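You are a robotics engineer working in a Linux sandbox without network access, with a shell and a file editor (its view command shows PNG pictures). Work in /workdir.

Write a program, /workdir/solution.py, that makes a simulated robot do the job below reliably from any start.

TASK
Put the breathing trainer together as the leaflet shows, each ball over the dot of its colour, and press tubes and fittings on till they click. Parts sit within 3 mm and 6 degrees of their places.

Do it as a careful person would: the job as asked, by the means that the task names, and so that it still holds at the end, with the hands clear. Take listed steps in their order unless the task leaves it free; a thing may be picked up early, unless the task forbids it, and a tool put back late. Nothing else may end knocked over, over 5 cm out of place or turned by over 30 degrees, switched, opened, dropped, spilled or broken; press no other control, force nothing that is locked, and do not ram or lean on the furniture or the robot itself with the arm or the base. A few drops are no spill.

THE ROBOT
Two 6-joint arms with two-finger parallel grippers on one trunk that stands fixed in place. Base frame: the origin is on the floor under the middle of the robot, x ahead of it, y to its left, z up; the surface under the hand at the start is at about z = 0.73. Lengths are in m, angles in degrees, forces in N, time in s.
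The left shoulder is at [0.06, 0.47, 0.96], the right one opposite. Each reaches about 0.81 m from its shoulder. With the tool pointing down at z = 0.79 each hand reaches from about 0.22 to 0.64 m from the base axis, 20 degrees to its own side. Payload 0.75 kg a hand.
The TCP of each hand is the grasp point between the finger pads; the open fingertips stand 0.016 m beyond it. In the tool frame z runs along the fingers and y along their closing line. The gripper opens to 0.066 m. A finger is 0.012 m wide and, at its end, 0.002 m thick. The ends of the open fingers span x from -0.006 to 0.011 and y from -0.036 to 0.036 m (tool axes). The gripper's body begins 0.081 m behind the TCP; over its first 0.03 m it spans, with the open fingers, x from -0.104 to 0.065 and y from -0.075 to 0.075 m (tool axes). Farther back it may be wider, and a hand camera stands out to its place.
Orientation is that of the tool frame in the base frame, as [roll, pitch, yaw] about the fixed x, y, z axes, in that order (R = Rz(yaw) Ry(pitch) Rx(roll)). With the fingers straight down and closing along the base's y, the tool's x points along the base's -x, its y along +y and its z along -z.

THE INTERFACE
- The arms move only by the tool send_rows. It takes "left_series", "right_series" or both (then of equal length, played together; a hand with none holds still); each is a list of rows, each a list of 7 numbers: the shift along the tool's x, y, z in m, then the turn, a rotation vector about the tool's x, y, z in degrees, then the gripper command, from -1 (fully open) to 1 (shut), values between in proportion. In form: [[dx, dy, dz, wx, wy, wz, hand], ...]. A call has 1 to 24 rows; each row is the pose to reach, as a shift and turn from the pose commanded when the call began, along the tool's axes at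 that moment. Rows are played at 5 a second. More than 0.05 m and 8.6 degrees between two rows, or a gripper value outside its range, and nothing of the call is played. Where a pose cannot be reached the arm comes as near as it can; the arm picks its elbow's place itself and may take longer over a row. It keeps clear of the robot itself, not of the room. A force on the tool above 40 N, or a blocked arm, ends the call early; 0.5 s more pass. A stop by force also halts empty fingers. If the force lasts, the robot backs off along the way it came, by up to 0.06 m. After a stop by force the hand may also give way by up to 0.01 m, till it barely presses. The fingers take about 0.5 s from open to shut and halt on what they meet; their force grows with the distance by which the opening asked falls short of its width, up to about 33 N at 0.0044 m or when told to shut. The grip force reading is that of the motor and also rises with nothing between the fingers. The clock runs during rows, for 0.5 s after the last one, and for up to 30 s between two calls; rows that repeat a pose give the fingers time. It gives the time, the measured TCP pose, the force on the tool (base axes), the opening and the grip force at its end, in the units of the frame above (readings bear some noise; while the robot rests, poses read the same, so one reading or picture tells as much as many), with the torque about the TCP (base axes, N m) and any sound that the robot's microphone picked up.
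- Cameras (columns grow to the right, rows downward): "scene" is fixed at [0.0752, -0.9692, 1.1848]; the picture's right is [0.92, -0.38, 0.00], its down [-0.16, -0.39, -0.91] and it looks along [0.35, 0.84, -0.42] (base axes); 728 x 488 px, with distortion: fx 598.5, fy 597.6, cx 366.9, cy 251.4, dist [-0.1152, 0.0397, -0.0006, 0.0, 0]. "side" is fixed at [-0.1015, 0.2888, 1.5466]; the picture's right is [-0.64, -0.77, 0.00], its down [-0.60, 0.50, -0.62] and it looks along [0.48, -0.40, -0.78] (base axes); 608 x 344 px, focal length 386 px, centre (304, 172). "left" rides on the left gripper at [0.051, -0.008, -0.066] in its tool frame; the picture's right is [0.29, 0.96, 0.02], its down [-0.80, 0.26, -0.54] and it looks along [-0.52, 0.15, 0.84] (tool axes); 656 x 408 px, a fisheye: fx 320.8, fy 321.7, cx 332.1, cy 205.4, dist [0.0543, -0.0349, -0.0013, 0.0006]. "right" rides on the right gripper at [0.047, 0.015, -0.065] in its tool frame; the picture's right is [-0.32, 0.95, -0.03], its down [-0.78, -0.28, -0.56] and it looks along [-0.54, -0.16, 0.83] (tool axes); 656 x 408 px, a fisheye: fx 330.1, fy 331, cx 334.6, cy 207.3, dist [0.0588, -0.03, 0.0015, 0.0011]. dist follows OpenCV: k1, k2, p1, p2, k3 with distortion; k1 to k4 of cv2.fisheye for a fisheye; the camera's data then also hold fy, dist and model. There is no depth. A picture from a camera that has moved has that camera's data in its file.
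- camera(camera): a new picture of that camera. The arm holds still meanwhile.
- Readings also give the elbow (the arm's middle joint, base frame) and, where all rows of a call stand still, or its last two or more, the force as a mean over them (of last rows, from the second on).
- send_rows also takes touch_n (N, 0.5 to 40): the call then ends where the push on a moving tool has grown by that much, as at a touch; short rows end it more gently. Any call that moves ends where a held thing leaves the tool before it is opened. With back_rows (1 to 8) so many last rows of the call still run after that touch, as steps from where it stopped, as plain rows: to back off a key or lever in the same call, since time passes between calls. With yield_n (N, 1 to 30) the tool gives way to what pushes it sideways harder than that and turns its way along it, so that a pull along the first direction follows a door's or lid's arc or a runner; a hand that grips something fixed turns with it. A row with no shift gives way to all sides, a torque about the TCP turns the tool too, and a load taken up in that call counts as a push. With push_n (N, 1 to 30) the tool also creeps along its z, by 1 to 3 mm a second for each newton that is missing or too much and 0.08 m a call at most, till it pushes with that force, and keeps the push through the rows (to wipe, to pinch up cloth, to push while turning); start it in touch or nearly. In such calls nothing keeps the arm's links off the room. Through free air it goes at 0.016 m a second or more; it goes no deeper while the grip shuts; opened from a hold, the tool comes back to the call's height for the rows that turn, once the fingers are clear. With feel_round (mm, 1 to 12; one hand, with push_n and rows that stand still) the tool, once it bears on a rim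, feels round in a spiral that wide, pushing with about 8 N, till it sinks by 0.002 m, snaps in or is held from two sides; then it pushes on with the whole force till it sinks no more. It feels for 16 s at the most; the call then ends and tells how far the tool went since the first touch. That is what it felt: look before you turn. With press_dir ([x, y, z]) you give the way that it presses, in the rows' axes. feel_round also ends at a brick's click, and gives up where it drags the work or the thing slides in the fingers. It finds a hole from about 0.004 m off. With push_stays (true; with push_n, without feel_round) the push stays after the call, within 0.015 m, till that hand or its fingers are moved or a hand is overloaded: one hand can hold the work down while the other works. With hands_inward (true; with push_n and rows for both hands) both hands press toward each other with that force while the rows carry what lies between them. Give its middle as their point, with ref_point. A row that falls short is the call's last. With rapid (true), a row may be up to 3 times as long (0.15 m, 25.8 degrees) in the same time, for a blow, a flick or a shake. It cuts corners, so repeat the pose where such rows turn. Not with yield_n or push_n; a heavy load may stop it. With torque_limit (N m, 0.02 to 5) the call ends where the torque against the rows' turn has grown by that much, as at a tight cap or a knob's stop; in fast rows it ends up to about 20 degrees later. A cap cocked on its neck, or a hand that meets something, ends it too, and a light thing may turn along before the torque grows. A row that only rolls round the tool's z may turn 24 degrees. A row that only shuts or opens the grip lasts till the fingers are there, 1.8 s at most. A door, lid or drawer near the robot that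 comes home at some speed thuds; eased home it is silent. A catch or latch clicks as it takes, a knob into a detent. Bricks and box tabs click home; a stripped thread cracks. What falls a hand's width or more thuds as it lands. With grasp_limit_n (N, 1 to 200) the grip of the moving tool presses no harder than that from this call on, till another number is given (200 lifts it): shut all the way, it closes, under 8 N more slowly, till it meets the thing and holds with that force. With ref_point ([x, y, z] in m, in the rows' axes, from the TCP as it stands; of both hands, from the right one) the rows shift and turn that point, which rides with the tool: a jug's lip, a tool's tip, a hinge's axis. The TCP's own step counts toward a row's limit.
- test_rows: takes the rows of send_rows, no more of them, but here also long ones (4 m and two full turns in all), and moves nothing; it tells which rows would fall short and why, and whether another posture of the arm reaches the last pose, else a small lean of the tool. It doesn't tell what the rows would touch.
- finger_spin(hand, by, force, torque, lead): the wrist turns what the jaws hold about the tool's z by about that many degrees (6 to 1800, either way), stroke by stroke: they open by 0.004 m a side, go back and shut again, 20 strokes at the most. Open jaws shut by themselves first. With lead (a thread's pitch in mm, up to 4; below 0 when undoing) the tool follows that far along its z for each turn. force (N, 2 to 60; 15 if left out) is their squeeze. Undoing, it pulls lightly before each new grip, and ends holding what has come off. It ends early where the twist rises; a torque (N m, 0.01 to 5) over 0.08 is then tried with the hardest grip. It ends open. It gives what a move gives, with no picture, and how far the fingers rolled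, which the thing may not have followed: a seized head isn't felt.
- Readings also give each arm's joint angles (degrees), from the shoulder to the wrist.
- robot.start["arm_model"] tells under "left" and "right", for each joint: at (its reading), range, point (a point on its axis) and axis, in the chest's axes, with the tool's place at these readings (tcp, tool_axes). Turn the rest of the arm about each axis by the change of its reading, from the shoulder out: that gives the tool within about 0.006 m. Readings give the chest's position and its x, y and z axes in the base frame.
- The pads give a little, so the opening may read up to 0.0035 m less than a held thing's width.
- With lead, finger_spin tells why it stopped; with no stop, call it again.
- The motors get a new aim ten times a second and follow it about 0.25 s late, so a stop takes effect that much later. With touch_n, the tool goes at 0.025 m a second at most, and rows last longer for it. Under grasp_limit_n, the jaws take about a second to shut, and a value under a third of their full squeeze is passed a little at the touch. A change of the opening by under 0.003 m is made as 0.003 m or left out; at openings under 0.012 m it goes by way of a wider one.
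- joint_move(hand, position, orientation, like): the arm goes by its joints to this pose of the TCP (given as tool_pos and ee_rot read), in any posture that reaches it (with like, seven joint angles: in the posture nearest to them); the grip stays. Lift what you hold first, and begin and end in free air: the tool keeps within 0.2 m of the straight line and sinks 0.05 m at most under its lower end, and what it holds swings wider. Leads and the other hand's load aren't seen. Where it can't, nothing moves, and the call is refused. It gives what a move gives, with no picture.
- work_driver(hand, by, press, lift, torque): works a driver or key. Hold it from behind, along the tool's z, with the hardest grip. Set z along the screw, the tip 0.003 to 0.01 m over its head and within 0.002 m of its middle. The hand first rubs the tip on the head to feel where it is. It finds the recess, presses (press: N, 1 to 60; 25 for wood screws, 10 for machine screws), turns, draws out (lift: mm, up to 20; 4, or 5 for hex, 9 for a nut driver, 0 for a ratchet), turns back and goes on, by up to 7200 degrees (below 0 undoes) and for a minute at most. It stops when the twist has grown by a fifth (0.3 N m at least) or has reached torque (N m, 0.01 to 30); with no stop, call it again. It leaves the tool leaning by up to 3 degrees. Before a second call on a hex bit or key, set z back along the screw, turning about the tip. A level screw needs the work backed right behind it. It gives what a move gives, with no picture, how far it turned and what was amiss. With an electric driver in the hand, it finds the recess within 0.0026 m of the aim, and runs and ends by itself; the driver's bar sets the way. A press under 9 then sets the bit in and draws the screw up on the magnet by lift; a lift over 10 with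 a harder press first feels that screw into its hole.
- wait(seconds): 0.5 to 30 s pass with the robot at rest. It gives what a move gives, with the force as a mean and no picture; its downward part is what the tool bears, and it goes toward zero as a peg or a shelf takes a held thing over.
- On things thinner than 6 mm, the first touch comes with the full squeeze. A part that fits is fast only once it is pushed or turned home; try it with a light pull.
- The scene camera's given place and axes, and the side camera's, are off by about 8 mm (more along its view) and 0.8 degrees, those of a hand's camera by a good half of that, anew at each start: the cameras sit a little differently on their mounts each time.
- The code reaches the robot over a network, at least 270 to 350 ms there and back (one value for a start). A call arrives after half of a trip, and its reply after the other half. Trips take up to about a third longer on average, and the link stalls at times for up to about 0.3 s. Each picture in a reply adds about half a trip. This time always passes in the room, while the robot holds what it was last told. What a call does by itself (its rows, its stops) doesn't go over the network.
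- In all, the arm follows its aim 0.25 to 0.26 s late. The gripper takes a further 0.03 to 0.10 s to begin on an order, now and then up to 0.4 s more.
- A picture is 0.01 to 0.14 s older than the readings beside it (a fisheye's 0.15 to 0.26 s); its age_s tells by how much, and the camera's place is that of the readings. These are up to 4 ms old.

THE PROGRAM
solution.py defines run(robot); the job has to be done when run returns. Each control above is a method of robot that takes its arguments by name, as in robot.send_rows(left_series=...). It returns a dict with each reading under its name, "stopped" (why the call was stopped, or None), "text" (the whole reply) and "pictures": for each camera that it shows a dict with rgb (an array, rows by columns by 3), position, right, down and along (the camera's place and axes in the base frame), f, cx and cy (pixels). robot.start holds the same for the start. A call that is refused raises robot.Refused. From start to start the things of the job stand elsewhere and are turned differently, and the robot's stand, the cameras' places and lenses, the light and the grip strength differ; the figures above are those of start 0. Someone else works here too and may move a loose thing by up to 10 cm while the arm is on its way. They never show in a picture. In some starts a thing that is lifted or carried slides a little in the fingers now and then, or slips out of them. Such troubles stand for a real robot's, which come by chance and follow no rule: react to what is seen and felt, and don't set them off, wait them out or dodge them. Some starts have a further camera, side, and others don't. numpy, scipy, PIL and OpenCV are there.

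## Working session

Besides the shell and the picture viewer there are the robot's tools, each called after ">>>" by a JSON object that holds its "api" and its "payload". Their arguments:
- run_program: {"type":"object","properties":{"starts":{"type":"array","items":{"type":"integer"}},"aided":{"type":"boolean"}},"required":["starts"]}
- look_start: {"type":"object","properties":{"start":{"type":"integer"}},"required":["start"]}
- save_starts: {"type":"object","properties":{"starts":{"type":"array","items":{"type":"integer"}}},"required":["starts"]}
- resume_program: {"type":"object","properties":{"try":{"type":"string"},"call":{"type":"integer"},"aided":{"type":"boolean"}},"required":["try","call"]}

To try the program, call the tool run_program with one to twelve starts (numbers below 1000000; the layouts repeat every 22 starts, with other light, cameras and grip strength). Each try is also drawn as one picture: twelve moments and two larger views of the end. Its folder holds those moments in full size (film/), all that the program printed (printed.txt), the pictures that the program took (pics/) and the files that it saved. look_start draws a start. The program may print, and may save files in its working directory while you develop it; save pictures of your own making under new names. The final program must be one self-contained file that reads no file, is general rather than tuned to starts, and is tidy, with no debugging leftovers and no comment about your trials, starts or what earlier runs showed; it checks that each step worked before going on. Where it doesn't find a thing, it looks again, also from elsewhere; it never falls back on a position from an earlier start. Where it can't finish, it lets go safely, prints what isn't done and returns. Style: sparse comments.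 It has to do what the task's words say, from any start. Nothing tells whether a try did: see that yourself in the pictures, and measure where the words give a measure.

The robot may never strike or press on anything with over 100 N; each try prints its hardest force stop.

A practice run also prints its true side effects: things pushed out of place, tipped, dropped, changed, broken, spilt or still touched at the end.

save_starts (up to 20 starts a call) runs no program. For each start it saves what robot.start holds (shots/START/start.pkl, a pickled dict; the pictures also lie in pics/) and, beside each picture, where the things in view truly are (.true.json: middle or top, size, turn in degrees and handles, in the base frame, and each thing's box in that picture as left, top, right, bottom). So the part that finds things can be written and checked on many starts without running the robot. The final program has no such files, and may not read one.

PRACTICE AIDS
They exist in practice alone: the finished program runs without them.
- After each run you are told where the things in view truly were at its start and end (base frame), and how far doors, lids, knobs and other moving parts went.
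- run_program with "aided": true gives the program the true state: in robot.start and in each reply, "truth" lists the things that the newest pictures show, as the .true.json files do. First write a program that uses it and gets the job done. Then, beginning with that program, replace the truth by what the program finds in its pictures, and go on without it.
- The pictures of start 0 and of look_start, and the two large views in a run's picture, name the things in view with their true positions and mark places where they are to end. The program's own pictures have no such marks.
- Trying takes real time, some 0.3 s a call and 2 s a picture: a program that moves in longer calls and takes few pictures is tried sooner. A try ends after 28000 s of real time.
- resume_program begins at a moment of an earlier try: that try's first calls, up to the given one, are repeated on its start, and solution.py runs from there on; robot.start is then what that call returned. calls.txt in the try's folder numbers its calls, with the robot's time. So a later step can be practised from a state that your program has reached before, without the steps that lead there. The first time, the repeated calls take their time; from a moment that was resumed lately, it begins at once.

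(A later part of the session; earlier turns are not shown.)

```bash
cd /workdir/src; cat a_geom.py b_kin.py c_arm.py
```

```text
"""Assembles the three-ball breathing trainer with two arms and their hand cameras."""
import contextlib
import copy
import itertools
from collections import namedtuple

import cv2
import numpy as np
from numpy.linalg import inv, norm
from scipy.linalg import block_diag
from scipy.ndimage import maximum_filter
from scipy.optimize import least_squares
from scipy.spatial import ConvexHull
from scipy.spatial.transform import Rotation

MM = 0.001
DEG = np.pi / 180
EX, EY, EZ = np.eye(3)


class Trouble(Exception):
    """A step failed in a way that a fresh attempt may cure."""


# ---------------------------------------------------------------- geometry

def unit(v):
    return v / (norm(v, axis=-1, keepdims=True) + 1e-12)


def wrap(a):
    return (a + np.pi) % (2 * np.pi) - np.pi


def frame(R, p=0.0):
    T = np.zeros(np.shape(R)[:-2] + (4, 4))
    T[..., :3, :3], T[..., :3, 3], T[..., 3, 3] = R, p, 1
    return T


def shift(*p):
    p = np.array(p[0] if len(p) == 1 else p, float)
    return frame(np.broadcast_to(np.eye(3), p.shape[:-1] + (3, 3)), p)


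def turn(axis, angle):
    i, j = (axis + 1) % 3, (axis + 2) % 3
    T = shift(np.zeros(np.shape(angle) + (3,)))
    T[..., i, i] = T[..., j, j] = np.cos(angle)
    T[..., j, i], T[..., i, j] = np.sin(angle), -np.sin(angle)
    return T


def from_twist(x):
    return frame(cv2.Rodrigues(np.array(x[3:6], float))[0], x[:3])


def to_twist(T):
    return np.concatenate([T[..., :3, 3], Rotation.from_matrix(T[..., :3, :3]).as_rotvec()], -1)


def apply(T, P):
    return P @ np.swapaxes(T[..., :3, :3], -1, -2) + (T[..., None, :3, 3] if T.ndim > 2 else T[:3, 3])


def along(p, z, x=None):
    """Frame at p whose z axis is z and whose x axis is as near to x as can be."""
    z = unit(np.array(z, float))
    x = np.eye(3)[np.abs(z).argmin()] if x is None else x
    y = unit(np.cross(z, x))
    return frame(np.stack([np.cross(y, z), y, z], -1), p)


def raised(T, height):
    return shift(0, 0, height) @ T


def yaw_of(T):
    return np.arctan2(T[..., 1, 0], T[..., 0, 0])


def angle_between(a, b):
    return np.arccos(np.clip((unit(a) * unit(b)).sum(-1), -1, 1))


# ---------------------------------------------------------------- kinematics

UPPER, FORE, HAND = np.array([0.0596, 0, 0.30]), 0.30, 0.20
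JOINT_LOW = np.array([-175, -104, 2, -175, -105, -175]) * DEG
JOINT_HIGH = np.array([175, 70, 178, 175, 126, 175]) * DEG


def chain(q):
    """Elbow, wrist and tool frames about the shoulder."""
    q = np.moveaxis(q, -1, 0)
    elbow = turn(2, q[0]) @ turn(1, q[1]) @ shift(UPPER) @ turn(1, q[2])
    wrist = elbow @ shift(0, 0, FORE) @ turn(2, q[3])
    return elbow, wrist, wrist @ turn(1, q[4]) @ turn(2, q[5]) @ shift(0, 0, HAND)


def postures(T):
    """Both wrist postures for tool frames about the shoulder; NaN where out of reach."""
    w = T[..., :3, 3] - HAND * T[..., :3, 2]
    r, a, lean = np.hypot(w[..., 0], w[..., 1]), norm(UPPER), np.arctan2(UPPER[0], UPPER[2])
    c = (r ** 2 + w[..., 2] ** 2 - a * a - FORE ** 2) / (2 * a * FORE)
    bend = np.arccos(np.where(np.abs(c) < 1, c, np.nan))
    q0 = np.arctan2(w[..., 1], w[..., 0])
    q1 = np.arctan2(r, w[..., 2]) - np.arctan2(FORE * np.sin(bend), a + FORE * np.cos(bend)) - lean
    q2 = bend + lean
    R = turn(1, -q1 - q2) @ turn(2, -q0) @ T
    q3, q5 = np.arctan2(R[..., 1, 2], R[..., 0, 2]), np.arctan2(R[..., 2, 1], -R[..., 2, 0])
    q4 = np.arccos(np.clip(R[..., 2, 2], -1, 1))
    return np.stack([np.stack([q0, q1, q2, q3, q4, q5], -1),
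                     np.stack([q0, q1, q2, wrap(q3 + np.pi), -q4, wrap(q5 + np.pi)], -1)], -2)


def nearest_posture(T, like):
    Q = postures(T)
    Q = like + wrap(Q - like)
    return Q[np.argmin(np.abs(Q - like).sum(-1))]


def jacobian(q, point=0 * EZ):
    """Shift of a point given in the tool's frame, and the tool's turn, for a turn of each joint."""
    elbow, wrist, tool = chain(q)
    axes = np.array([EZ, elbow[:3, 1], elbow[:3, 1], wrist[:3, 2], wrist[:3, 1], tool[:3, 2]])
    origins = np.array([0 * EZ, 0 * EZ, elbow[:3, 3], *[wrist[:3, 3]] * 3])
    return np.c_[np.cross(axes, apply(tool, point) - origins), axes].T


def gravity_load(q):
    """Rough gravity torque on each joint, N m."""
    elbow, wrist, tool = chain(q)
    e, w, side = elbow[..., :3, 3], wrist[..., :3, 3], elbow[..., :3, 1]
    hand = 8.8 * 0.08 * tool[..., :3, 2]
    fore = hand + (8.8 + 7.4 * 0.6) * (w - e)
    upper = fore + (8.8 + 7.4 + 7.8 * 0.7) * e
    pairs = (upper, side), (fore, side), (hand, wrist[..., :3, 2]), (hand, wrist[..., :3, 1])
    loads = [(np.cross(m, -EZ) * axis).sum(-1) for m, axis in pairs]
    return np.stack([0 * loads[0], *loads, 0 * loads[0]], -1)


# ---------------------------------------------------------------- one arm

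# For each joint, in degrees: sag per N m, play, play per N m, bias, and the error of the reckoned command.
FRICTION = np.array([[0, 0.14, 0.11, 0.8, 0.8, 0], [0.12, 0.3, 0.1, 0.15, 0.2, 0.15], [0, 0.06, 0.06, 0.3, 0.4, 0],
                     [0] * 6, [0] * 6]).T * DEG
FRICTION_SPREAD = np.array([[0, 0.015, 0.03, 0.3, 0.3, 0], [0.05, 0.1, 0.08, 0.08, 0.08, 0.08], [0, 0.015, 0.02, 0.2, 0.2, 0],
                            [0.08] * 6, [0] * 6]).T * DEG
JITTER = np.array([0.55 * MM] * 3 + [0.15 * DEG] * 3)
FINGERTIP = np.array([3.7, 0, 17.3]) * MM
WIDEST = 0.066


class Arm:
    """Poses are those of the point between the fingertips, corrected by the calibration."""

    def __init__(self, robot, side):
        self.robot, self.side = robot, side
        start, model = robot.start, robot.start["arm_model"][side]
        up = np.sign(model["axis"][0][2])
        self.mirror = np.array([up, 1, 1, up, 1, up])
        self.shoulder = shift(np.add(model["point"][1], start["chest position"]))
        self.rest = np.array([0.2 * np.sign(self.shoulder[1, 3]), -0.2, 1.7, 0, 1.5, 0])
        self.calibrate(np.zeros(24))
        self.heading, self.friction, self.doubt = np.ones(6), FRICTION.copy(), np.eye(5) * FRICTION_SPREAD[:, None] ** 2
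        self.jaw, self.held, self.looks, self.clicks = -1.0, None, [], 0
        self.note(start)
        self.command = self.q.copy()
        self.eye = inv(self.shoulder @ chain(self.q)[2] @ shift(FINGERTIP)) @ camera_frame(start["pictures"][side])

    def calibrate(self, x):
        self.offset, self.flex = x[:6], x[6:12]
        self.root, self.tip = self.shoulder @ from_twist(x[12:18]), shift(FINGERTIP) @ from_twist(x[18:24])

    def pose(self, q=None):
        q = self.q if q is None else q
        return self.root @ chain(q + self.offset + self.flex * gravity_load(q))[2] @ self.tip

    def postures(self, T):
        q = postures(inv(self.root) @ T @ inv(self.tip)) - self.offset
        return q - self.flex * gravity_load(q)

    def solve(self, T, like=None):
        like = self.q if like is None else like
        Q = like + wrap(self.postures(T) - like)
        return Q[np.argmin(np.abs(Q - like).sum(-1))]

    def outward(self, point, ahead, across):
        """A level vector given along and across the reach to a point."""
        out = unit((point - self.shoulder[:3, 3]) * [1, 1, 0])
        return ahead * out + across * np.cross(EZ, out)

    def note(self, reply):
        get = lambda key: np.array(reply[self.side + "_" + key], float)
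        read = frame(Rotation.from_euler("xyz", get("ee_rot"), degrees=True).as_matrix(), get("tool_pos"))
        joints = np.delete(get("joint angles"), 2) * DEG * self.mirror
        q = nearest_posture(inv(self.shoulder) @ read, joints)
        self.q = q if np.abs(q - joints).max() < 2 * DEG else joints
        self.gap, self.force = float(get("finger_gap")), get("ft_force")
        self.stopped = reply["stopped"]
        self.clicks += any(word in str(reply.get("heard")) for word in ("snap", "click"))

    def check_grip(self):
        if self.held and self.gap < 7 * MM:
            self.held = None
            raise Trouble("the part slipped out of the fingers")

    @staticmethod
    def terms(q, heading):
        load = gravity_load(q)
        return np.c_[load, -heading, -heading * np.abs(load), np.ones((6, 2))]

    def lag(self, q, heading):
        """How far the joints come to rest from their command."""
        return (self.terms(q, heading) * self.friction).sum(1)

    def learn(self, moved):
        """Kalman update of the friction of the joints that moved."""
        terms = self.terms(self.q, self.heading)
        gain = np.einsum("jab,jb->ja", self.doubt, terms) * moved[:, None]
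        variance = (gain * terms).sum(1) + np.square(inv(jacobian(self.q)) * JITTER).sum(1) + (0.08 * DEG) ** 2
        limit = 3 * np.sqrt(variance)
        miss = np.clip(self.q - self.command - self.lag(self.q, self.heading), -limit, limit)
        self.friction += gain * (miss / variance)[:, None]
        self.doubt -= gain[:, None] * gain[:, :, None] / variance[:, None, None]

    def reckon(self, command, doubt):
        self.friction[:, 4] = self.doubt[:, 4] = self.doubt[:, :, 4] = 0
        self.doubt[:, 4, 4] = doubt ** 2
        self.command = self.q - self.lag(self.q, self.heading) if command is None else command

    def swing(self, q):
        moved = np.abs(q - self.q) > 0.5 * DEG
        heading = np.where(moved, np.sign(q - self.q), self.heading)
        command = q - self.lag(q, heading) + self.friction[:, 4]
        T = self.shoulder @ chain(command)[2]
        self.note(self.robot.joint_move(
            hand=self.side, position=T[:3, 3].tolist(), like=np.insert(command * self.mirror / DEG, 2, 0).tolist(),
            orientation=Rotation.from_matrix(T[:3, :3]).as_euler("xyz", degrees=True).tolist()))
        self.heading = heading
        self.reckon(command, 0.08 * DEG)
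        if not self.stopped:
            self.learn(moved)
        self.check_grip()

    def play(self, commands, **options):
        """Sends joint commands as rows; true if they all ran."""
        for first in range(0, len(commands), 24):
            part = np.array(commands[first:first + 24])
            rows = to_twist(inv(chain(self.command)[2]) @ chain(part)[2])
            rows = np.column_stack([rows[:, :3], rows[:, 3:] / DEG, np.full(len(rows), self.jaw)])
            self.note(self.robot.send_rows(**{self.side + "_series": rows.tolist()}, **options))
            self.command = part[-1]
            if self.stopped:
                self.reckon(None, 0.4 * DEG)
                break
        self.check_grip()
        return not self.stopped

    def glide(self, T, speed=0.08, free=True, **options):
        """Straight move with the joints' play taken up beforehand; true unless it was stopped."""
        A = self.pose()
        d = to_twist(inv(A) @ T)
        n = int(np.ceil(max(norm(d[:3]) / (0.2 * speed), norm(d[3:]) / (5 * DEG), 1)))
        u = np.arange(1, n + 1) / n
        path = [self.q]
        for k in u + 0.7 * u * (1 - u):
            path.append(self.solve(A @ from_twist(d * k), path[-1]))
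        path = np.array(path)
        if not np.isfinite(path).all():
            raise Trouble("out of reach")
        moved = np.abs(path - self.q).max(0) > 0.03 * DEG
        commands = []
        for a, b in zip(path, path[1:]):
            heading = np.where(moved & (np.abs(b - a) > 0.02 * DEG / n), np.sign(b - a), self.heading)
            if not commands and (heading != self.heading).any():
                commands.append(np.where(heading != self.heading, a - self.lag(a, 0.7 * heading), self.command))
            commands.append(np.where(moved, b - self.lag(b, heading), self.command))
            self.heading = heading
        done = self.play(commands + commands[-1:], **options)
        if done and free:
            self.learn(np.abs(self.q - path[0]) > 0.15 * DEG)
        return done

    def lower(self, T, tolerance):
        """Comes down to a pose, never back up, until it is near enough sideways."""
        for spare in (1.5, 0.5, -0.5):
            if not self.glide(shift(0, 0, spare * MM) @ T):
                raise Trouble("a move was stopped")
            if norm((self.pose() - T)[:2, 3]) < tolerance:
                break

    def rise(self, height):
        """Straight up, as far as the arm can."""
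        for h in np.linspace(height, 0, 4, endpoint=False):
            if np.isfinite(self.solve(raised(self.pose(), h + 5 * MM))).all():
                return self.glide(raised(self.pose(), h), speed=0.05)

    def open(self, gap):
        jaw = float(np.clip(1 - 2 * gap / WIDEST, -1, 1))
        if jaw != self.jaw:
            self.jaw = jaw
            self.play([self.command] * 3)

    def release(self, slack):
        self.held = None
        self.open(self.gap + slack)

    def bearing(self, q, point, force):
        """The command that keeps a posture while the hand bears down on a point, given in its frame."""
        lever = jacobian(q, apply(self.tip, point))[2]
        self.heading = np.eye(6)[1]
        return q - self.lag(q, self.heading) - self.friction[:, 0] * force * lever

    def sway(self, T, point, radius, force):
        """Moves a point round in small circles, mostly from the wrist, while it bears down lightly."""
        q = self.solve(T)
        play = self.lag(q, np.zeros(6)) - self.lag(q, np.ones(6))
        ease = np.array([1, 0.02, 0.3, 2, 2, 2])
        J = jacobian(q, apply(self.tip, point)) * np.outer([1, 1, 0.5, 0.04, 0.04, 0.04], ease)
        turns = ease[:, None] * np.linalg.solve(J.T @ J + 0.003 * np.eye(6), J.T)[:, :2]
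        turns *= (radius + np.clip(play / (norm(turns, axis=1) + 1e-9), 0, radius))[:, None]
        t = np.arange(1, 24) * np.pi / 4
        circles = np.interp(t, [0, 2 * np.pi, 4 * np.pi, t[-2]], [0.3, 1, 1, 0]) * [np.cos(t), np.sin(t)]
        self.play(self.bearing(q, point, force) + (turns @ circles).T)

    def sink(self, T, point, radii=(2 * MM, 3.5 * MM)):
        """Lets a held part down to a pose in small steps, swaying it where it catches; gives how far above it ends."""
        radii = list(radii)
        for _ in range(12):
            aim = max((self.pose() - T)[2, 3] - 6.5 * MM, -1.5 * MM)
            self.glide(raised(T, aim), speed=0.015, free=False)
            height = (self.pose() - T)[2, 3]
            if height < 3.5 * MM and aim < 0:
                break
            if height > aim + 3.5 * MM:
                if not radii:
                    break
                self.sway(raised(T, height), point, radii.pop(0), 1.2)
        return height

    def press(self, point):
        """Bears down harder and harder until it clicks, then eases off; true if it clicked."""
        def ramp(command):
            return self.play([self.command + (command - self.command) * u for u in (0.33, 0.66, 1, 1, 1)])

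        start, clicks, gone = self.pose(), self.clicks, np.zeros(3)
        for force in (9, 16, 22, 26, 30, 33, 36):
            ran = ramp(self.bearing(self.solve(raised(start, min(gone[2] + MM, 0))), point, force))
            gone = (self.pose() - start)[:3, 3]
            mark_('force', F=force, force=self.force, off=gone, clicks=self.clicks - clicks)
            if not ran or self.clicks > clicks or norm(self.force) > 32 or norm(gone) > 8 * MM:
                break
        ramp(self.bearing(self.q, point, 0))
        return self.clicks > clicks
```

```bash
cd /workdir/src; cat c_shape.py c_parts.py
```

```text
# ---------------------------------------------------------------- shapes

# Weights on log RGB that grow from outside an edge to inside it; zero stands for any contrast.
ANY = np.zeros(3)
BRIGHT = np.array([1, 1, 1]) / 0.45
BLUE = np.array([-0.7, -0.3, 1]) / 0.25
LABEL = np.array([1, 0, 0]) / 0.4
DOT = np.array([0, 0, -1]) / 0.4
TEAL = np.array([-1, 0.4, 0.6]) / 0.35
TINT = np.array([-0.2, -0.8, 1]) / 0.05
FLANK = np.array([0.1, -1, 0.5]) / 0.055
COLOURS = {"red": np.array([1, -0.7, -0.3]) / 0.6, "yellow": np.array([0.4, 0.6, -1]) / 0.5,
           "green": np.array([-0.3, 1, -0.7]) / 0.25}


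def ring(hx, hy, corner):
    """Points round an ellipse (no corner given) or a rounded rectangle, and their tangents."""
    if corner is None:
        t = np.linspace(0, 2 * np.pi, int(np.clip(2 * max(hx, hy), 12, 32)), endpoint=False)
        P, D = np.c_[hx * np.cos(t), hy * np.sin(t)], np.c_[-hx * np.sin(t), hy * np.cos(t)]
    else:
        P, D = [], []
        for k, (a, b) in enumerate([(hx, hy), (hy, hx)] * 2):
            y = np.linspace(corner - b, b - corner, int((b - corner) / 2.5) + 3)[1:-1]
            t = np.linspace(0, np.pi / 2, 6)[1:-1] if corner else np.zeros(0)
            R = turn(2, k * np.pi / 2)[:2, :2].T
            P.append(np.r_[np.c_[a + 0 * y, y], np.c_[np.cos(t), np.sin(t)] * corner + [a - corner, b - corner]] @ R)
            D.append(np.r_[np.c_[0 * y, 1 + 0 * y], np.c_[-np.sin(t), np.cos(t)]] @ R)
        P, D = np.concatenate(P), np.concatenate(D)
    return np.c_[P, 0 * P[:, 0]], unit(np.c_[D, 0 * D[:, 0]])


class Piece:
    """An upright prism or frustum, in mm. `rims` says whether its lower and upper rims show."""

    def __init__(self, z0, z1, hx, hy=None, corner=None, at=(0, 0), top=None, rims=(True, True)):
        hy = hx if hy is None else hy
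        self.z, self.at, self.rims, self.corner = (z0, z1), np.array(at, float), rims, corner
        self.half = np.array([(hx, hy), top or (hx, hy)], float)
        rim, self.tangent = ring(hx, hy, corner)
        self.low = rim + [*at, z0]
        self.high = rim * [*(self.half[1] / self.half[0]), 0] + [*at, z1]
        self.normal = unit(np.cross(self.tangent, self.high - self.low))

    def distance(self, P):
        z0, z1 = self.z
        half = self.half[0]
        if (half != self.half[1]).any():
            half = half + np.clip((P[..., 2:] - z0) / (z1 - z0), 0, 1) * (self.half[1] - half)
        r = half.min(-1) if self.corner is None else self.corner
        dx, dy = np.abs(P[..., 0] - self.at[0]) - half[..., 0] + r, np.abs(P[..., 1] - self.at[1]) - half[..., 1] + r
        side = np.hypot(np.maximum(dx, 0), np.maximum(dy, 0)) + np.minimum(np.maximum(dx, dy), 0) - r
        end = np.maximum(z0 - P[..., 2], P[..., 2] - z1)
        return np.hypot(np.maximum(side, 0), np.maximum(end, 0)) + np.minimum(np.maximum(side, end), 0)

    def flanks(self, eye):
        """The lines along which the side turns away from the eye."""
        f = (self.normal * (eye - self.low)).sum(1)
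        n = int((self.z[1] - self.z[0]) / 3)
        for i in np.nonzero((f * np.roll(f, -1) < 0) & (n > 1))[0]:
            j = (i + 1) % len(f)
            a, b, out = [V[i] + (V[j] - V[i]) * f[i] / (f[i] - f[j]) for V in (self.low, self.high, self.normal)]
            yield a + (b - a) * (np.arange(n)[:, None] + 0.5) / n, unit(b - a), out


class Shape:
    """Pieces and flat marks. `edges` gives what a camera sees: points, outward normals and contrasts."""
    STEPS = np.r_[1.5, 3.5, np.arange(6, 125, 6)]
    scale = 0.965

    def __init__(self, pieces, contrast=ANY, marks=(), bands=(), inner=ANY, scale=None):
        if scale:
            self.scale = scale
        self.pieces, self.contrast, self.marks, self.bands, self.inner = pieces, contrast, marks, bands, inner
        self.corners = np.concatenate([V for p in pieces for V in (p.low, p.high)])
        self.height = self.corners[:, 2].max()

    def size(self, mm):
        return np.asarray(mm) * self.scale * MM

    def middle(self, T):
        return apply(T, self.size(EZ * self.height / 2))

    def distance(self, P):
        return self.size(np.min([p.distance(P / self.size(1)) for p in self.pieces], 0))

    def blocked(self, P, way):
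        steps = self.STEPS[self.STEPS < np.ptp(self.corners, axis=0).max() * (len(self.pieces) > 1)]
        return (self.distance(self.size(P[:, None] + way[:, None] * steps[:, None])) < -0.1 * MM).any(1)

    def lines(self, eye):
        for p in self.pieces:
            front = (p.normal * (eye - p.low)).sum(1) > 0
            for shown, rim, sign, z in zip(p.rims, (p.low, p.high), (-1, 1), p.z):
                cap = sign * (eye[2] - z) > 0
                if shown and cap:
                    yield rim[~front], p.tangent[~front], p.normal[~front] * [1, 1, 0], self.contrast
                    if self.inner is not None:
                        yield rim[front], p.tangent[front], p.normal[front] * [1, 1, 0], self.inner
                elif shown:
                    yield rim[front], p.tangent[front], sign * (p.high - p.low)[front], self.contrast
            for line in p.flanks(eye):
                yield *line, self.contrast
        for mark, contrast in self.marks:
            if (eye[2] - mark.z[0]) * (mark.z[1] - mark.z[0]) > 0:
                yield mark.low, mark.tangent, mark.normal, contrast
        for band, contrast in self.bands:
            front = (band.normal * unit(eye - band.low)).sum(1) > 0.2
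            for rim, sign in ((band.low, -1), (band.high, 1)):
                yield rim[front], band.tangent[front], sign * EZ, contrast

    def raw_edges(self, eye):
        lines = [np.broadcast_arrays(*line) for line in self.lines(eye)]
        P, tangent, out, contrast = (np.concatenate(part) for part in zip(*lines))
        back = unit(eye - P)
        m = unit(np.cross(tangent, back))
        return P, m * np.sign((m * out).sum(1, keepdims=True)), contrast, back

    def edges(self, eye):
        P, m, contrast, back = self.raw_edges(eye / self.size(1))
        seen = ~self.blocked(P + 0.3 * m, back)
        inner = self.blocked(P + m, -back) & (contrast == self.contrast).all(1)
        if self.inner is None:
            seen &= ~inner
        else:
            contrast[inner] = self.inner
        return self.size(P[seen]), m[seen], contrast[seen]


class Ball(Shape):
    def edges(self, eye):
        r = self.size(self.height / 2)
        d = norm(eye - r * EZ)
        t = np.linspace(0, 2 * np.pi, 32, endpoint=False)
        m = np.c_[np.cos(t), np.sin(t), 0 * t] * np.sqrt(1 - (r / d) ** 2) + EZ * r / d
        m = m @ along(0, eye - r * EZ)[:3, :3].T
        return r * (EZ + m), m, np.tile(self.contrast, (len(m), 1))


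class Tube(Shape):
    """Clear, dark at its flanks, with a band round each end that shows all the way round."""

    def lines(self, eye):
        def thinned(P, *rest):
            gone = np.cumsum(norm(np.diff(unit(P - eye), axis=0), axis=1))
            keep = np.nonzero(np.diff(gone // 0.011, prepend=-1))[0]
            return [a[keep] for a in np.broadcast_arrays(P, *rest)]

        for P, tangent, out in self.pieces[0].flanks(eye):
            yield thinned(np.linspace(P[0], P[-1], 80), tangent, out, self.contrast)
        radial = turn(2, np.linspace(0, 2 * np.pi, 96))[:, :3, 0]
        for band, contrast in self.bands:
            for z, sign in zip(band.z, (-1, 1)):
                yield thinned(band.half[0, 0] * radial + z * EZ, np.cross(EZ, radial), sign * EZ, contrast)

    def edges(self, eye):
        P, m, contrast, _ = self.raw_edges(eye / self.size(1))
        return self.size(P), m, contrast


class Assembly(Shape):
    """Upright parts at their places on the first one; the `loose` shapes among them only hide the others."""

    def __init__(self, parts, loose):
        super().__init__(parts[0][0].pieces)
        self.parts, self.loose = [(shape, T[:3, 3]) for shape, T in parts], loose

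    def lines(self, eye):
        for shape, at in (part for part in self.parts if part[0] not in self.loose):
            P, m, contrast = (a[::3 if isinstance(shape, Tube) else 1] for a in shape.edges(eye - at))
            rays = (at + P)[:, None] + unit(eye - at - P)[:, None] * np.arange(1, 150, 5)[:, None] * MM
            seen = np.ones(len(P), bool)
            for other, place in self.parts:
                if place is not at and not isinstance(other, Tube):
                    box = place + other.size(other.corners)
                    near = ((rays > box.min(0)) & (rays < box.max(0))).all(-1)
                    seen[np.nonzero(near)[0][other.distance(rays[near] - place) < 0.3 * MM]] = False
            yield (at + P)[seen], m[seen], contrast[seen]

    def edges(self, eye):
        return [np.concatenate(part) for part in zip(*self.lines(eye))]


PLATE, POST_AT, SPIGOT_AT = 16, (-68.6, 20), (-60.5, -28.4)
COLLARS = [(20.1 + 46.4 * k, 20) for k in (-1, 0, 1)]
DOTS = [(x, -17.3) for x, _ in COLLARS]
LOW, HIGH, NEITHER = (True, False), (False, True), (False, False)


def mark(z, hx, contrast, facing=1, **shape):
    return Piece(z, z + facing * 0.1, hx, **shape), contrast * facing


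BASE = Shape([Piece(0, PLATE, 90, 48.8, corner=14), Piece(PLATE, 116.7, 11, at=POST_AT, rims=HIGH),
              Piece(PLATE, 21.5, 11.5, at=SPIGOT_AT, rims=HIGH), Piece(21.5, 34.8, 7.8, at=SPIGOT_AT, rims=HIGH),
              *[Piece(PLATE, 27.8, 21.1, at=at, rims=HIGH) for at in COLLARS]], BLUE,
             [*[mark(PLATE, 7.85, DOT, at=at) for at in DOTS],
              *[mark(PLATE, 20.35, LABEL, hy=18.35, corner=0, at=(x, -25.4)) for x, _ in DOTS],
              *[mark(27.8, 18.1, -BRIGHT, at=at) for at in COLLARS], mark(116.7, 7, -BRIGHT, at=POST_AT)], inner=None)
SEAT = Shape([Piece(0, 22, 13.5)], ANY, [mark(22, 6.5, ANY), mark(20, 4.5, -BRIGHT)])
TUBE = Tube([Piece(0, 100, 17)], FLANK, bands=[(Piece(z, z + 3.7, 17), ANY) for z in (0, 96.3)])
TUBE_CORE = Shape([Piece(1, 99, 14.5)], TINT, inner=None)
BALLS = {name: Ball([Piece(0, 24, 12)], contrast) for name, contrast in COLOURS.items()}
HEAD = Shape([Piece(9.8, 24, 87, 20.8, corner=14)], BLUE)
LETTERING = [("BREATHE", -65, -6), ("IN", -2, 10), ("SLOWLY", 14, 65)]
FILTER = Shape([Piece(0, 11.5, 11.5, rims=LOW), Piece(11.5, 15, 19, top=(22, 22), rims=LOW), Piece(15, 23, 22, rims=NEITHER),
                Piece(23, 26.5, 22, top=(19, 19)), Piece(26.5, 36.5, 7.3, rims=LOW), Piece(36.5, 38, 7.3, top=(6, 6), rims=HIGH)],
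               bands=[(Piece(16, 21, 21.6), TEAL)])
NECK = Shape([Piece(0, 13, 11.4, rims=LOW), Piece(13, 59, 11, rims=HIGH), Piece(59, 67, 6, rims=NEITHER),
              Piece(67, 69, 6, top=(4.7, 4.7), rims=HIGH)], TEAL, inner=None)
MOUTHPIECE = Shape([Piece(0, 13.5, 10.6, rims=LOW), Piece(13.5, 31.5, 10.6, top=(14.3, 6.3), rims=NEITHER),
                    Piece(31.5, 46, 14.3, 6.3, top=(14.5, 6.3), rims=HIGH)], ANY, [mark(46, 12.4, -BRIGHT, hy=4.2)])

SHEET = Piece(0, 6, 135, 100, corner=11, rims=HIGH)
BOARDS = [Shape([SHEET, *[Piece(6, z, r, at=(x, y)) for x, r, z in ((91, 14, 14), (-91, 9, 10)) for y in (-67, 0, 67)]],
                np.array([0.6, 0, 0.4]) / 0.3),
          Shape([SHEET, *[Piece(6, 13, 8, at=(-60, y)) for y in (-67, 0, 67)]], np.array([-1, 0, 0.3]) / 0.3)]
LEAFLET = Shape([Piece(-3, 0, 210, 148.5, corner=0, rims=HIGH)], BLUE * 2,
                [mark(0, 62, BLUE, hy=33, corner=10, at=(98, -103))], scale=1.0)

# Where a part is gripped: its axis, the heights along it, how far the fingertips pass it, and its width there.
Hold = namedtuple("Hold", "at heights depth width")
HOLDS = {BASE: Hold(POST_AT, [100], 7, 22), SEAT: Hold((0, 0), [18.5], 3.5, 27), TUBE: Hold((0, 0), [76, 88, 62], 8, 34),
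         HEAD: Hold((0, 0), [17], 5, 42), FILTER: Hold((0, 0), [20], 4.5, 44), NECK: Hold((0, 0), [37, 48, 26], 5, 22),
         MOUTHPIECE: Hold((0, 0), [33, 22, 10], 3.5, 28), **{ball: Hold((0, 0), [12], 4.5, 24) for ball in BALLS.values()}}
```

```bash
cd /workdir/src; cat d_view.py e_fit.py f_calib.py
```

```text
# ---------------------------------------------------------------- pictures

# A finger's extent in x and y at some distances behind its tip, in mm.
FINGER = {0: (-5, 5.2, -0.2, 1.5), 50: (-22.8, 15.1, 4.3, 23.1), 51: (-23, 21, 4, 24), 56: (-26, 30, 4, 28),
          72: (-29, 31, 4, 32), 95: (-22, 22, 4, 32)}


def camera_frame(picture):
    axes = np.array([picture["right"], picture["down"], picture["along"]]).T
    return frame(Rotation.from_matrix(axes).as_matrix(), picture["position"])


def sample(image, uv, how=cv2.INTER_LINEAR):
    """Image values at any array of pixel positions; zero outside."""
    flat = uv.reshape(-1, 2).astype(np.float32)
    padded = np.concatenate([flat, np.zeros((-len(flat) % 1024 + 1024, 2), np.float32)]).reshape(-1, 1024, 2)
    out = cv2.remap(image, padded, None, how)
    return out.reshape(-1, *image.shape[2:])[:len(flat)].reshape(*uv.shape[:-1], *image.shape[2:])


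def finger_hulls(gap):
    """Point clouds round the tapering end and round the root of each finger."""
    for side, depths in itertools.product((1, -1), ((0, 50), (51, 56, 72, 95))):
        yield np.array([(x * MM, side * (gap / 2 + y * MM), -d * MM)
                        for d in depths for x in FINGER[d][:2] for y in FINGER[d][2:]])


class View:
    """A hand camera's picture with the arm's state at the time."""

    def __init__(self, picture, arm):
        self.rgb, self.arm, self.q, self.gap = picture["rgb"], arm, arm.q.copy(), arm.gap
        self.f, self.c = np.array([picture["f"], picture["fy"]]), np.array([picture["cx"], picture["cy"]])
        self.k = picture["dist"]
        self.maps = {}
        v, u = np.indices(self.rgb.shape[:2])
        self.lit = (np.hypot(u - self.c[0], v - self.c[1]) < 320).astype(np.uint8)
        self.lit[[0, -1]] = 0
        self.place()

    def place(self):
        self.T, self.clear = self.arm.eye, self.lit
        self.clear = self.cover(*finger_hulls(self.gap)).clear
        self.T = self.arm.pose(self.q) @ self.arm.eye

    def bend(self, t2):
        k = self.k
        return 1 + t2 * (k[0] + t2 * (k[1] + t2 * (k[2] + t2 * k[3])))

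    def project(self, P):
        r = np.hypot(P[..., 0], P[..., 1]) + 1e-9
        t = np.minimum(np.arctan2(r, P[..., 2]), 1.5)
        return P[..., :2] * (t * self.bend(t * t) / r)[..., None] * self.f + self.c

    def pixels(self, P):
        return self.project(apply(inv(self.T), P))

    def shows(self, P):
        return sample(self.clear, self.pixels(P), cv2.INTER_NEAREST) > 0

    def blurred(self, sigma):
        if sigma not in self.maps:
            self.maps[sigma] = cv2.GaussianBlur(self.rgb.astype(np.float32), (0, 0), sigma)
        return self.maps[sigma]

    def cover(self, *clouds, grow=3):
        """A copy of this view in which the hulls of these point clouds count as hidden."""
        other = copy.copy(self)
        mask = np.zeros_like(self.clear)
        for P in clouds:
            P = apply(inv(self.T), P)
            P = unit(P[P[:, 2] > MM])
            if len(P) > 2:
                rim = P[cv2.convexHull(np.float32(P[:, :2] / P[:, 2:]), returnPoints=False)[:, 0]]
                rim = np.linspace(rim, np.roll(rim, -1, 0), 12, axis=1).reshape(-1, 3)
                cv2.fillPoly(mask, [self.project(rim).round().astype(np.int32)], 1)
        other.clear = self.clear * (1 - cv2.dilate(mask, np.ones((2 * grow + 1,) * 2)))
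        return other

    def without(self, things):
        return self.cover(*[apply(T, shape.size(np.r_[p.low, p.high])) for shape, T in things for p in shape.pieces])

    def riding(self):
        """This view in the frame of its hand, for what lies between the fingers."""
        other = copy.copy(self)
        other.T, other.clear = self.arm.eye, self.lit
        return other


# ---------------------------------------------------------------- fitting shapes to edges

OPPONENTS = np.array([[1.7, 1.7, 1.7], [4.7, -4.7, 0], [2.7, 2.7, -5.4]], np.float32).T


def response(d, contrast):
    """How well a step in log colour suits an edge's contrast, from -1 to 1."""
    if contrast.ndim == 1 and contrast.any():
        return np.tanh(d @ contrast.astype(d.dtype))
    plain = np.sqrt(np.square(d @ OPPONENTS) @ np.ones(3, d.dtype)) - 0.15
    return np.tanh(plain if contrast.ndim == 1 else np.where(contrast.any(-1), (d * contrast).sum(-1), plain))


def outline(view, shape, T):
    """The shape's edges in the camera's frame, with the step that moves each by one pixel."""
    A = inv(view.T) @ T
    P, m, contrast = shape.edges(inv(A)[:3, 3])
    X = apply(A, P)
    return P, X, m @ A[:3, :3].T * norm(X, axis=1, keepdims=True) / view.f[0], contrast


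def measure(view, X, step, contrast, reach):
    """Offset in pixels and strength of the best edge near each point, and which points are in sight."""
    s = np.arange(-reach - 2, reach + 2.01, 0.5)
    uv = view.project(X[:, None] + s[:, None] * step[:, None])
    colour, clear = sample(view.blurred(0.8), uv), sample(view.clear, uv, cv2.INTER_NEAREST)
    slope = norm(colour[:, 2:] - colour[:, :-2], axis=2)[:, 2:-2]
    a, b, c = slope[:, :-2], slope[:, 1:-1], slope[:, 2:]
    s, clear = s[4:-4], clear[:, 4:-4]
    strength = response(np.log((colour[:, :-8] + 8) / (colour[:, 8:] + 8)), contrast[:, None]) * (b >= c) * (b > a) * clear
    i = np.arange(len(X)), (strength * np.exp(-0.5 * (s / reach) ** 2)).argmax(1)
    offset = s[i[1]] + 0.25 * (a - c)[i] / np.minimum((a - 2 * b + c)[i], -1e-6)
    return offset, np.where(strength[i] > 0.2, strength[i], 0), clear[:, len(s) // 2] > 0


def doubt(T, spread):
    """Covariance of a small move about the origin that is made of shifts and turns along the axes of T."""
    R = T[:3, :3]
    modes = np.block([[R, np.cross(T[:3, 3], R.T).T], [0 * R, R]]) * spread
    return modes @ modes.T


class Bundle:
    """Small moves about a pivot that lay shapes on their edges.

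    Each term is (view, shape, pose, signs); the signs say how each move shifts that shape against that view.
    """

    def __init__(self, terms, pivot, doubts, reaches, start=0.0):
        stiffness = inv(block_diag(*doubts))
        self.pivot, self.x = pivot, np.zeros(len(stiffness)) + start
        for reach in reaches:
            rows = [self.rows(*term, reach) for term in terms]
            J, r, w, _ = map(np.concatenate, zip(*rows))
            step = 0 * self.x
            for width in (reach / 2, reach / 3, reach / 4):
                weight = 0.5 * w / (1 + ((r - J @ step) / width) ** 2)
                self.information = J.T @ (weight[:, None] * J)
                step = np.linalg.solve(self.information + stiffness, J.T @ (weight * r) - stiffness @ self.x)
            self.x = self.x + step
        self.tally = np.array([(w @ np.exp(-0.5 * ((r - J @ step) / 0.8) ** 2), seen.sum()) for J, r, w, seen in rows])
        self.support, self.seen = self.tally.sum(0)
        self.score = self.support / (self.seen + 10)

    def move(self, signs):
        return shift(self.pivot) @ from_twist(np.dot(signs, self.x.reshape(-1, 6))) @ shift(-self.pivot)

    def rows(self, view, shape, T, signs, reach):
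        T = self.move(signs) @ T
        P, X, step, contrast = outline(view, shape, T)
        offset, strength, seen = measure(view, X, step, contrast, reach)
        n = step @ view.T[:3, :3].T / ((step ** 2).sum(1, keepdims=True) + 1e-18)
        return np.kron(signs, np.c_[n, np.cross(apply(T, P) - self.pivot, n)]), offset, strength * seen, seen


class Fit(Bundle):
    """One pose refined against edges; `spread` is the prior on shifts and turns along the working frame's axes."""

    def __init__(self, views, shape, T, spread, reaches=(6, 4, 3, 2, 2), prior=None):
        prior = T if prior is None else prior
        pivot = shape.middle(prior)
        start = to_twist(shift(-pivot) @ T @ inv(prior) @ shift(pivot))
        super().__init__([(v, shape, prior, [1]) for v in views], pivot, [doubt(np.eye(4), spread)], reaches, start)
        self.T = self.move([1]) @ prior


def rate(views, shape, T, moves, blur=2.0):
    """Edge response of the shape at each of the poses moves @ T."""
    total, count = 0, 10
    for view in views:
        _, X, step, contrast = outline(view, shape, T)
        keep = slice(None, None, len(X) // 150 + 1)
        A = inv(view.T) @ moves @ view.T
        inside, outside = (view.project(apply(A, X[keep] + k * blur * step[keep])) for k in (-1, 1))
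        clear = sample(view.clear, inside, cv2.INTER_NEAREST) * sample(view.clear, outside, cv2.INTER_NEAREST)
        image = np.log(view.blurred(0.6 * blur) + 8)
        total = total + (response(sample(image, inside) - sample(image, outside), contrast[keep]) * clear).sum(1)
        count = count + clear.sum(1)
    return total / (0.5 * count + 0.5 * np.max(count))


def nudges(pivot, *ranges):
    """All combinations of shifts and turns about a pivot; each range is (limit, step), or None."""
    grids = [np.arange(-r[0], r[0] * 1.001, r[1]) if r else [0.0] for r in ranges]
    x = np.stack(np.meshgrid(*grids), -1).reshape(-1, 6)
    return shift(pivot) @ frame(Rotation.from_rotvec(x[:, 3:]).as_matrix(), x[:, :3]) @ shift(-pivot)


def scan(views, shape, rest, area, yaws, count, level=None, cell=2 * MM):
    """Best places for a shape that lies as `rest` does, from the views laid flat at the height of its edges."""
    P, m, contrast = shape.edges(apply(inv(rest), shape.middle(rest) + [1e-3, 2e-3, 0.4]))
    P, m = apply(rest, P), m @ rest[:3, :3].T
    level = np.median(P[:, 2]) if level is None else level
    keep = np.nonzero(np.abs(P[:, 2] - level) < 14 * MM)[0]
    keep = keep[::len(keep) // 120 + 1]
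    P, angle, (kinds, kind) = P[keep], np.arctan2(m[keep, 1], m[keep, 0]), np.unique(contrast[keep], axis=0, return_inverse=True)
    pad = int(norm(P[:, :2], axis=1).max() / cell) + 2
    xs, ys = (np.arange(low - pad * cell, high + pad * cell, cell) for low, high in area)
    grid = np.stack(np.broadcast_arrays(xs[:, None], ys, level), -1)
    total, weight = np.zeros((len(kinds), 16, len(xs), len(ys)), np.float32), 0
    for view in views:
        uv = view.pixels(grid)
        down = unit(view.T[:3, 3] - grid)[..., 2]
        clear = cv2.erode(sample(view.clear, uv, cv2.INTER_NEAREST), np.ones((3, 3))) * np.clip(3 * down - 1.6, 0, 1)
        if not clear.any():
            continue
        flat = cv2.GaussianBlur(np.log(sample(view.blurred(0.8), uv) + 8), (0, 0), 0.6)
        dx, dy = np.gradient(-2.4 * flat, axis=(0, 1))
        for k in range(8):
            d = dx * float(np.cos(k * np.pi / 8)) + dy * float(np.sin(k * np.pi / 8))
            for i, contrast in enumerate(kinds):
                r = response(d, contrast) * clear.astype(np.float32)
                total[i, k] += r
                total[i, k + 8] += -r if contrast.any() else r
        weight = weight + clear
    total /= weight + 0.3
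    nx, ny = len(xs) - 2 * pad, len(ys) - 2 * pad
    score = np.zeros((len(yaws), nx, ny), np.float32)
    for layer, yaw in zip(score, yaws):
        at = np.round(apply(turn(2, yaw), P)[:, :2] / cell).astype(int) + pad
        for i, k, (x, y) in zip(kind, np.round((angle + yaw) / (np.pi / 8)).astype(int) % 16, at):
            layer += total[i, k, x:x + nx, y:y + ny]
    peak = (score == maximum_filter(score, (5, 9, 9), mode="wrap")) & (score > 0.05 * len(P))
    return [shift(xs[i + pad], ys[j + pad], 0) @ turn(2, yaws[k]) @ rest
            for k, i, j in np.argwhere(peak)[np.argsort(-score[peak])[:count]]]

# ---------------------------------------------------------------- calibration

class Fingers(Shape):
    """The three straight edges of each fingertip's silhouette, with the fingers open."""
    CORNERS = np.array([[11.4, 15.5, -32.3], [5, 0.55, 0.8], [-4.8, 0, -0.7], [-21.5, 4.6, -47.3]])

    def __init__(self, gap):
        self.gap, self.height = gap, 0

    def lines(self, eye):
        for side in (1, -1):
            Q = (self.CORNERS + [0, self.gap / 2 / MM, 0]) * [1, side, 1]
            for a, b, n, margin in zip(Q, Q[1:], (14, 6, 16), (0.07, 0.25, 0.07)):
                P = a + (b - a) * np.linspace(margin, 1 - margin, n)[:, None]
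                yield P, unit(b - a), P - Q.mean(0), -BRIGHT / 4

    def edges(self, eye):
        P, m, contrast, _ = self.raw_edges(eye / MM)
        return P * MM, m, contrast


def find_eye(arm, views):
    """Places the camera against the fingertips, from the brightest of several pictures at each pixel."""
    view = views[0].riding()
    view.rgb, view.maps = np.max([v.rgb for v in views], 0), {}
    shape = Fingers(view.gap)
    moves = nudges(np.zeros(3), *[(12 * MM, 2 * MM)] * 3, None, None, None)
    T = moves[rate([view], shape, np.eye(4), moves, blur=5.0).argmax()]
    fit = Fit([view], shape, T, [6 * MM] * 3 + [0.4 * DEG] * 3, (8, 6, 4, 3, 2, 2), prior=np.eye(4))
    if fit.score > 0.3:
        arm.eye = inv(fit.T) @ arm.eye
    return fit


ARM_SPREAD = np.r_[np.array([0.5, 0.7, 0.7, 1.5, 1.5, 1.5]) * DEG, np.array([1e-3, 0.04, 0.1, 0.3, 0.3, 1e-3]) * DEG,
                   [2 * MM] * 3, [0.2 * DEG] * 3, [2 * MM] * 3, [0.3 * DEG] * 3]


def adjust(arms, sightings, epochs):
    """Joint errors, table height and size that make the base stand still within each epoch."""
    _, first, epochs = np.unique(epochs, return_index=True, return_inverse=True)
    seen = np.array([s.seen for s in sightings])
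    places = [s.view.T @ s.seen for s in sightings]
    x0 = np.r_[np.zeros(24 * len(arms)), 0.73, 0.965,
               np.ravel([(*places[i][:2, 3], yaw_of(places[i])) for i in first])]
    q = np.array([s.view.q for s in sightings])
    owner = np.array([arms.index(s.view.arm) for s in sightings])
    weights = np.array([s.weights for s in sightings])
    n = 24 * len(arms)

    def errors(x):
        cameras = np.zeros_like(seen)
        for k, arm in enumerate(arms):
            arm.calibrate(x[24 * k:24 * k + 24] * ARM_SPREAD)
            cameras[owner == k] = arm.pose(q[owner == k]) @ arm.eye
        spots = x[n + 2:].reshape(-1, 3)[epochs]
        expected = inv(cameras) @ shift(np.c_[spots[:, :2], np.full(len(spots), x[n])]) @ turn(2, spots[:, 2])
        miss = np.c_[expected[:, :3, 3] / x[n + 1] - seen[:, :3, 3], to_twist(expected @ inv(seen))[:, 3:]]
        return np.einsum("nij,nj->ni", weights, miss)

    def residuals(x):
        e = errors(x)
        size = (e ** 2).sum(1, keepdims=True) + 1e-9
        return np.r_[(e * np.sqrt(25 * np.log1p(size / 25) / size)).ravel(), x[:n], (x[n] - 0.73) / 0.01, (x[n + 1] - 0.965) / 0.04]

    solution = least_squares(residuals, x0, x_scale="jac", max_nfev=25)
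    return 2 * solution.cost, solution.x, norm(errors(solution.x), axis=1)


def calibrate(arms, sightings):
    """Calibrates the arms, allowing for the base having been pushed between two pictures; gives the table's height."""
    epochs = np.array([s.epoch for s in sightings])
    best = adjust(arms, sightings, epochs)
    if (best[2] > 6).sum() > 1 or best[2][-1] > 6:
        jumps = norm(np.diff([(s.view.T @ s.seen)[:2, 3] for s in sightings], axis=0), axis=1) * (np.diff(epochs) == 0)
        for k in np.argsort(-jumps)[:4]:
            split = epochs + (np.arange(len(epochs)) > k)
            trial = adjust(arms, sightings, split)
            if trial[0] + 30 < best[0]:
                best = (trial[0] + 30, *trial[1:])
                for s, epoch in zip(sightings, split):
                    s.epoch = epoch
    x = best[1]
    for k, arm in enumerate(arms):
        arm.calibrate(x[24 * k:24 * k + 24] * ARM_SPREAD)
    table, Shape.scale = x[24 * len(arms):][:2]
    return table, shift(*x[-3:-1], table) @ turn(2, x[-1])


class Sighting:
    """The base at unit size in one camera's frame, and how far to trust that."""

    def __init__(self, view, fit):
        self.view, self.T, self.epoch = view, fit.T, 0
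        self.seen = inv(view.T) @ fit.T
        self.seen[:3, 3] /= Shape.scale
        lever = np.eye(6)
        lever[:3, 3:] = np.cross(np.eye(3), fit.T[:3, 3] - BASE.middle(fit.T)).T
        A = np.kron(np.eye(2), view.T[:3, :3].T) @ lever
        spread = A @ inv(fit.information + np.eye(6)) @ A.T + np.diag(np.square([0.5 * MM] * 3 + [0.12 * DEG] * 3))
        self.weights = np.linalg.cholesky(inv(spread)).T


def sight_base(view, table):
    """The bare base's fit in one view, or None."""
    starts = scan([view], BASE, shift(0, 0, table), ((0.22, 0.66), (-0.36, 0.2)), np.arange(0, 360, 5) * DEG, 2,
                  table + BASE.size(PLATE), 3 * MM)
    fits = [Fit([view], BASE, T, [20 * MM] * 3 + [5 * DEG] * 3, (9, 6, 4, 3, 2, 2)) for T in starts]
    return max((f for f in fits if f.score > 0.5 and f.support > 70), key=lambda f: f.support, default=None)
```

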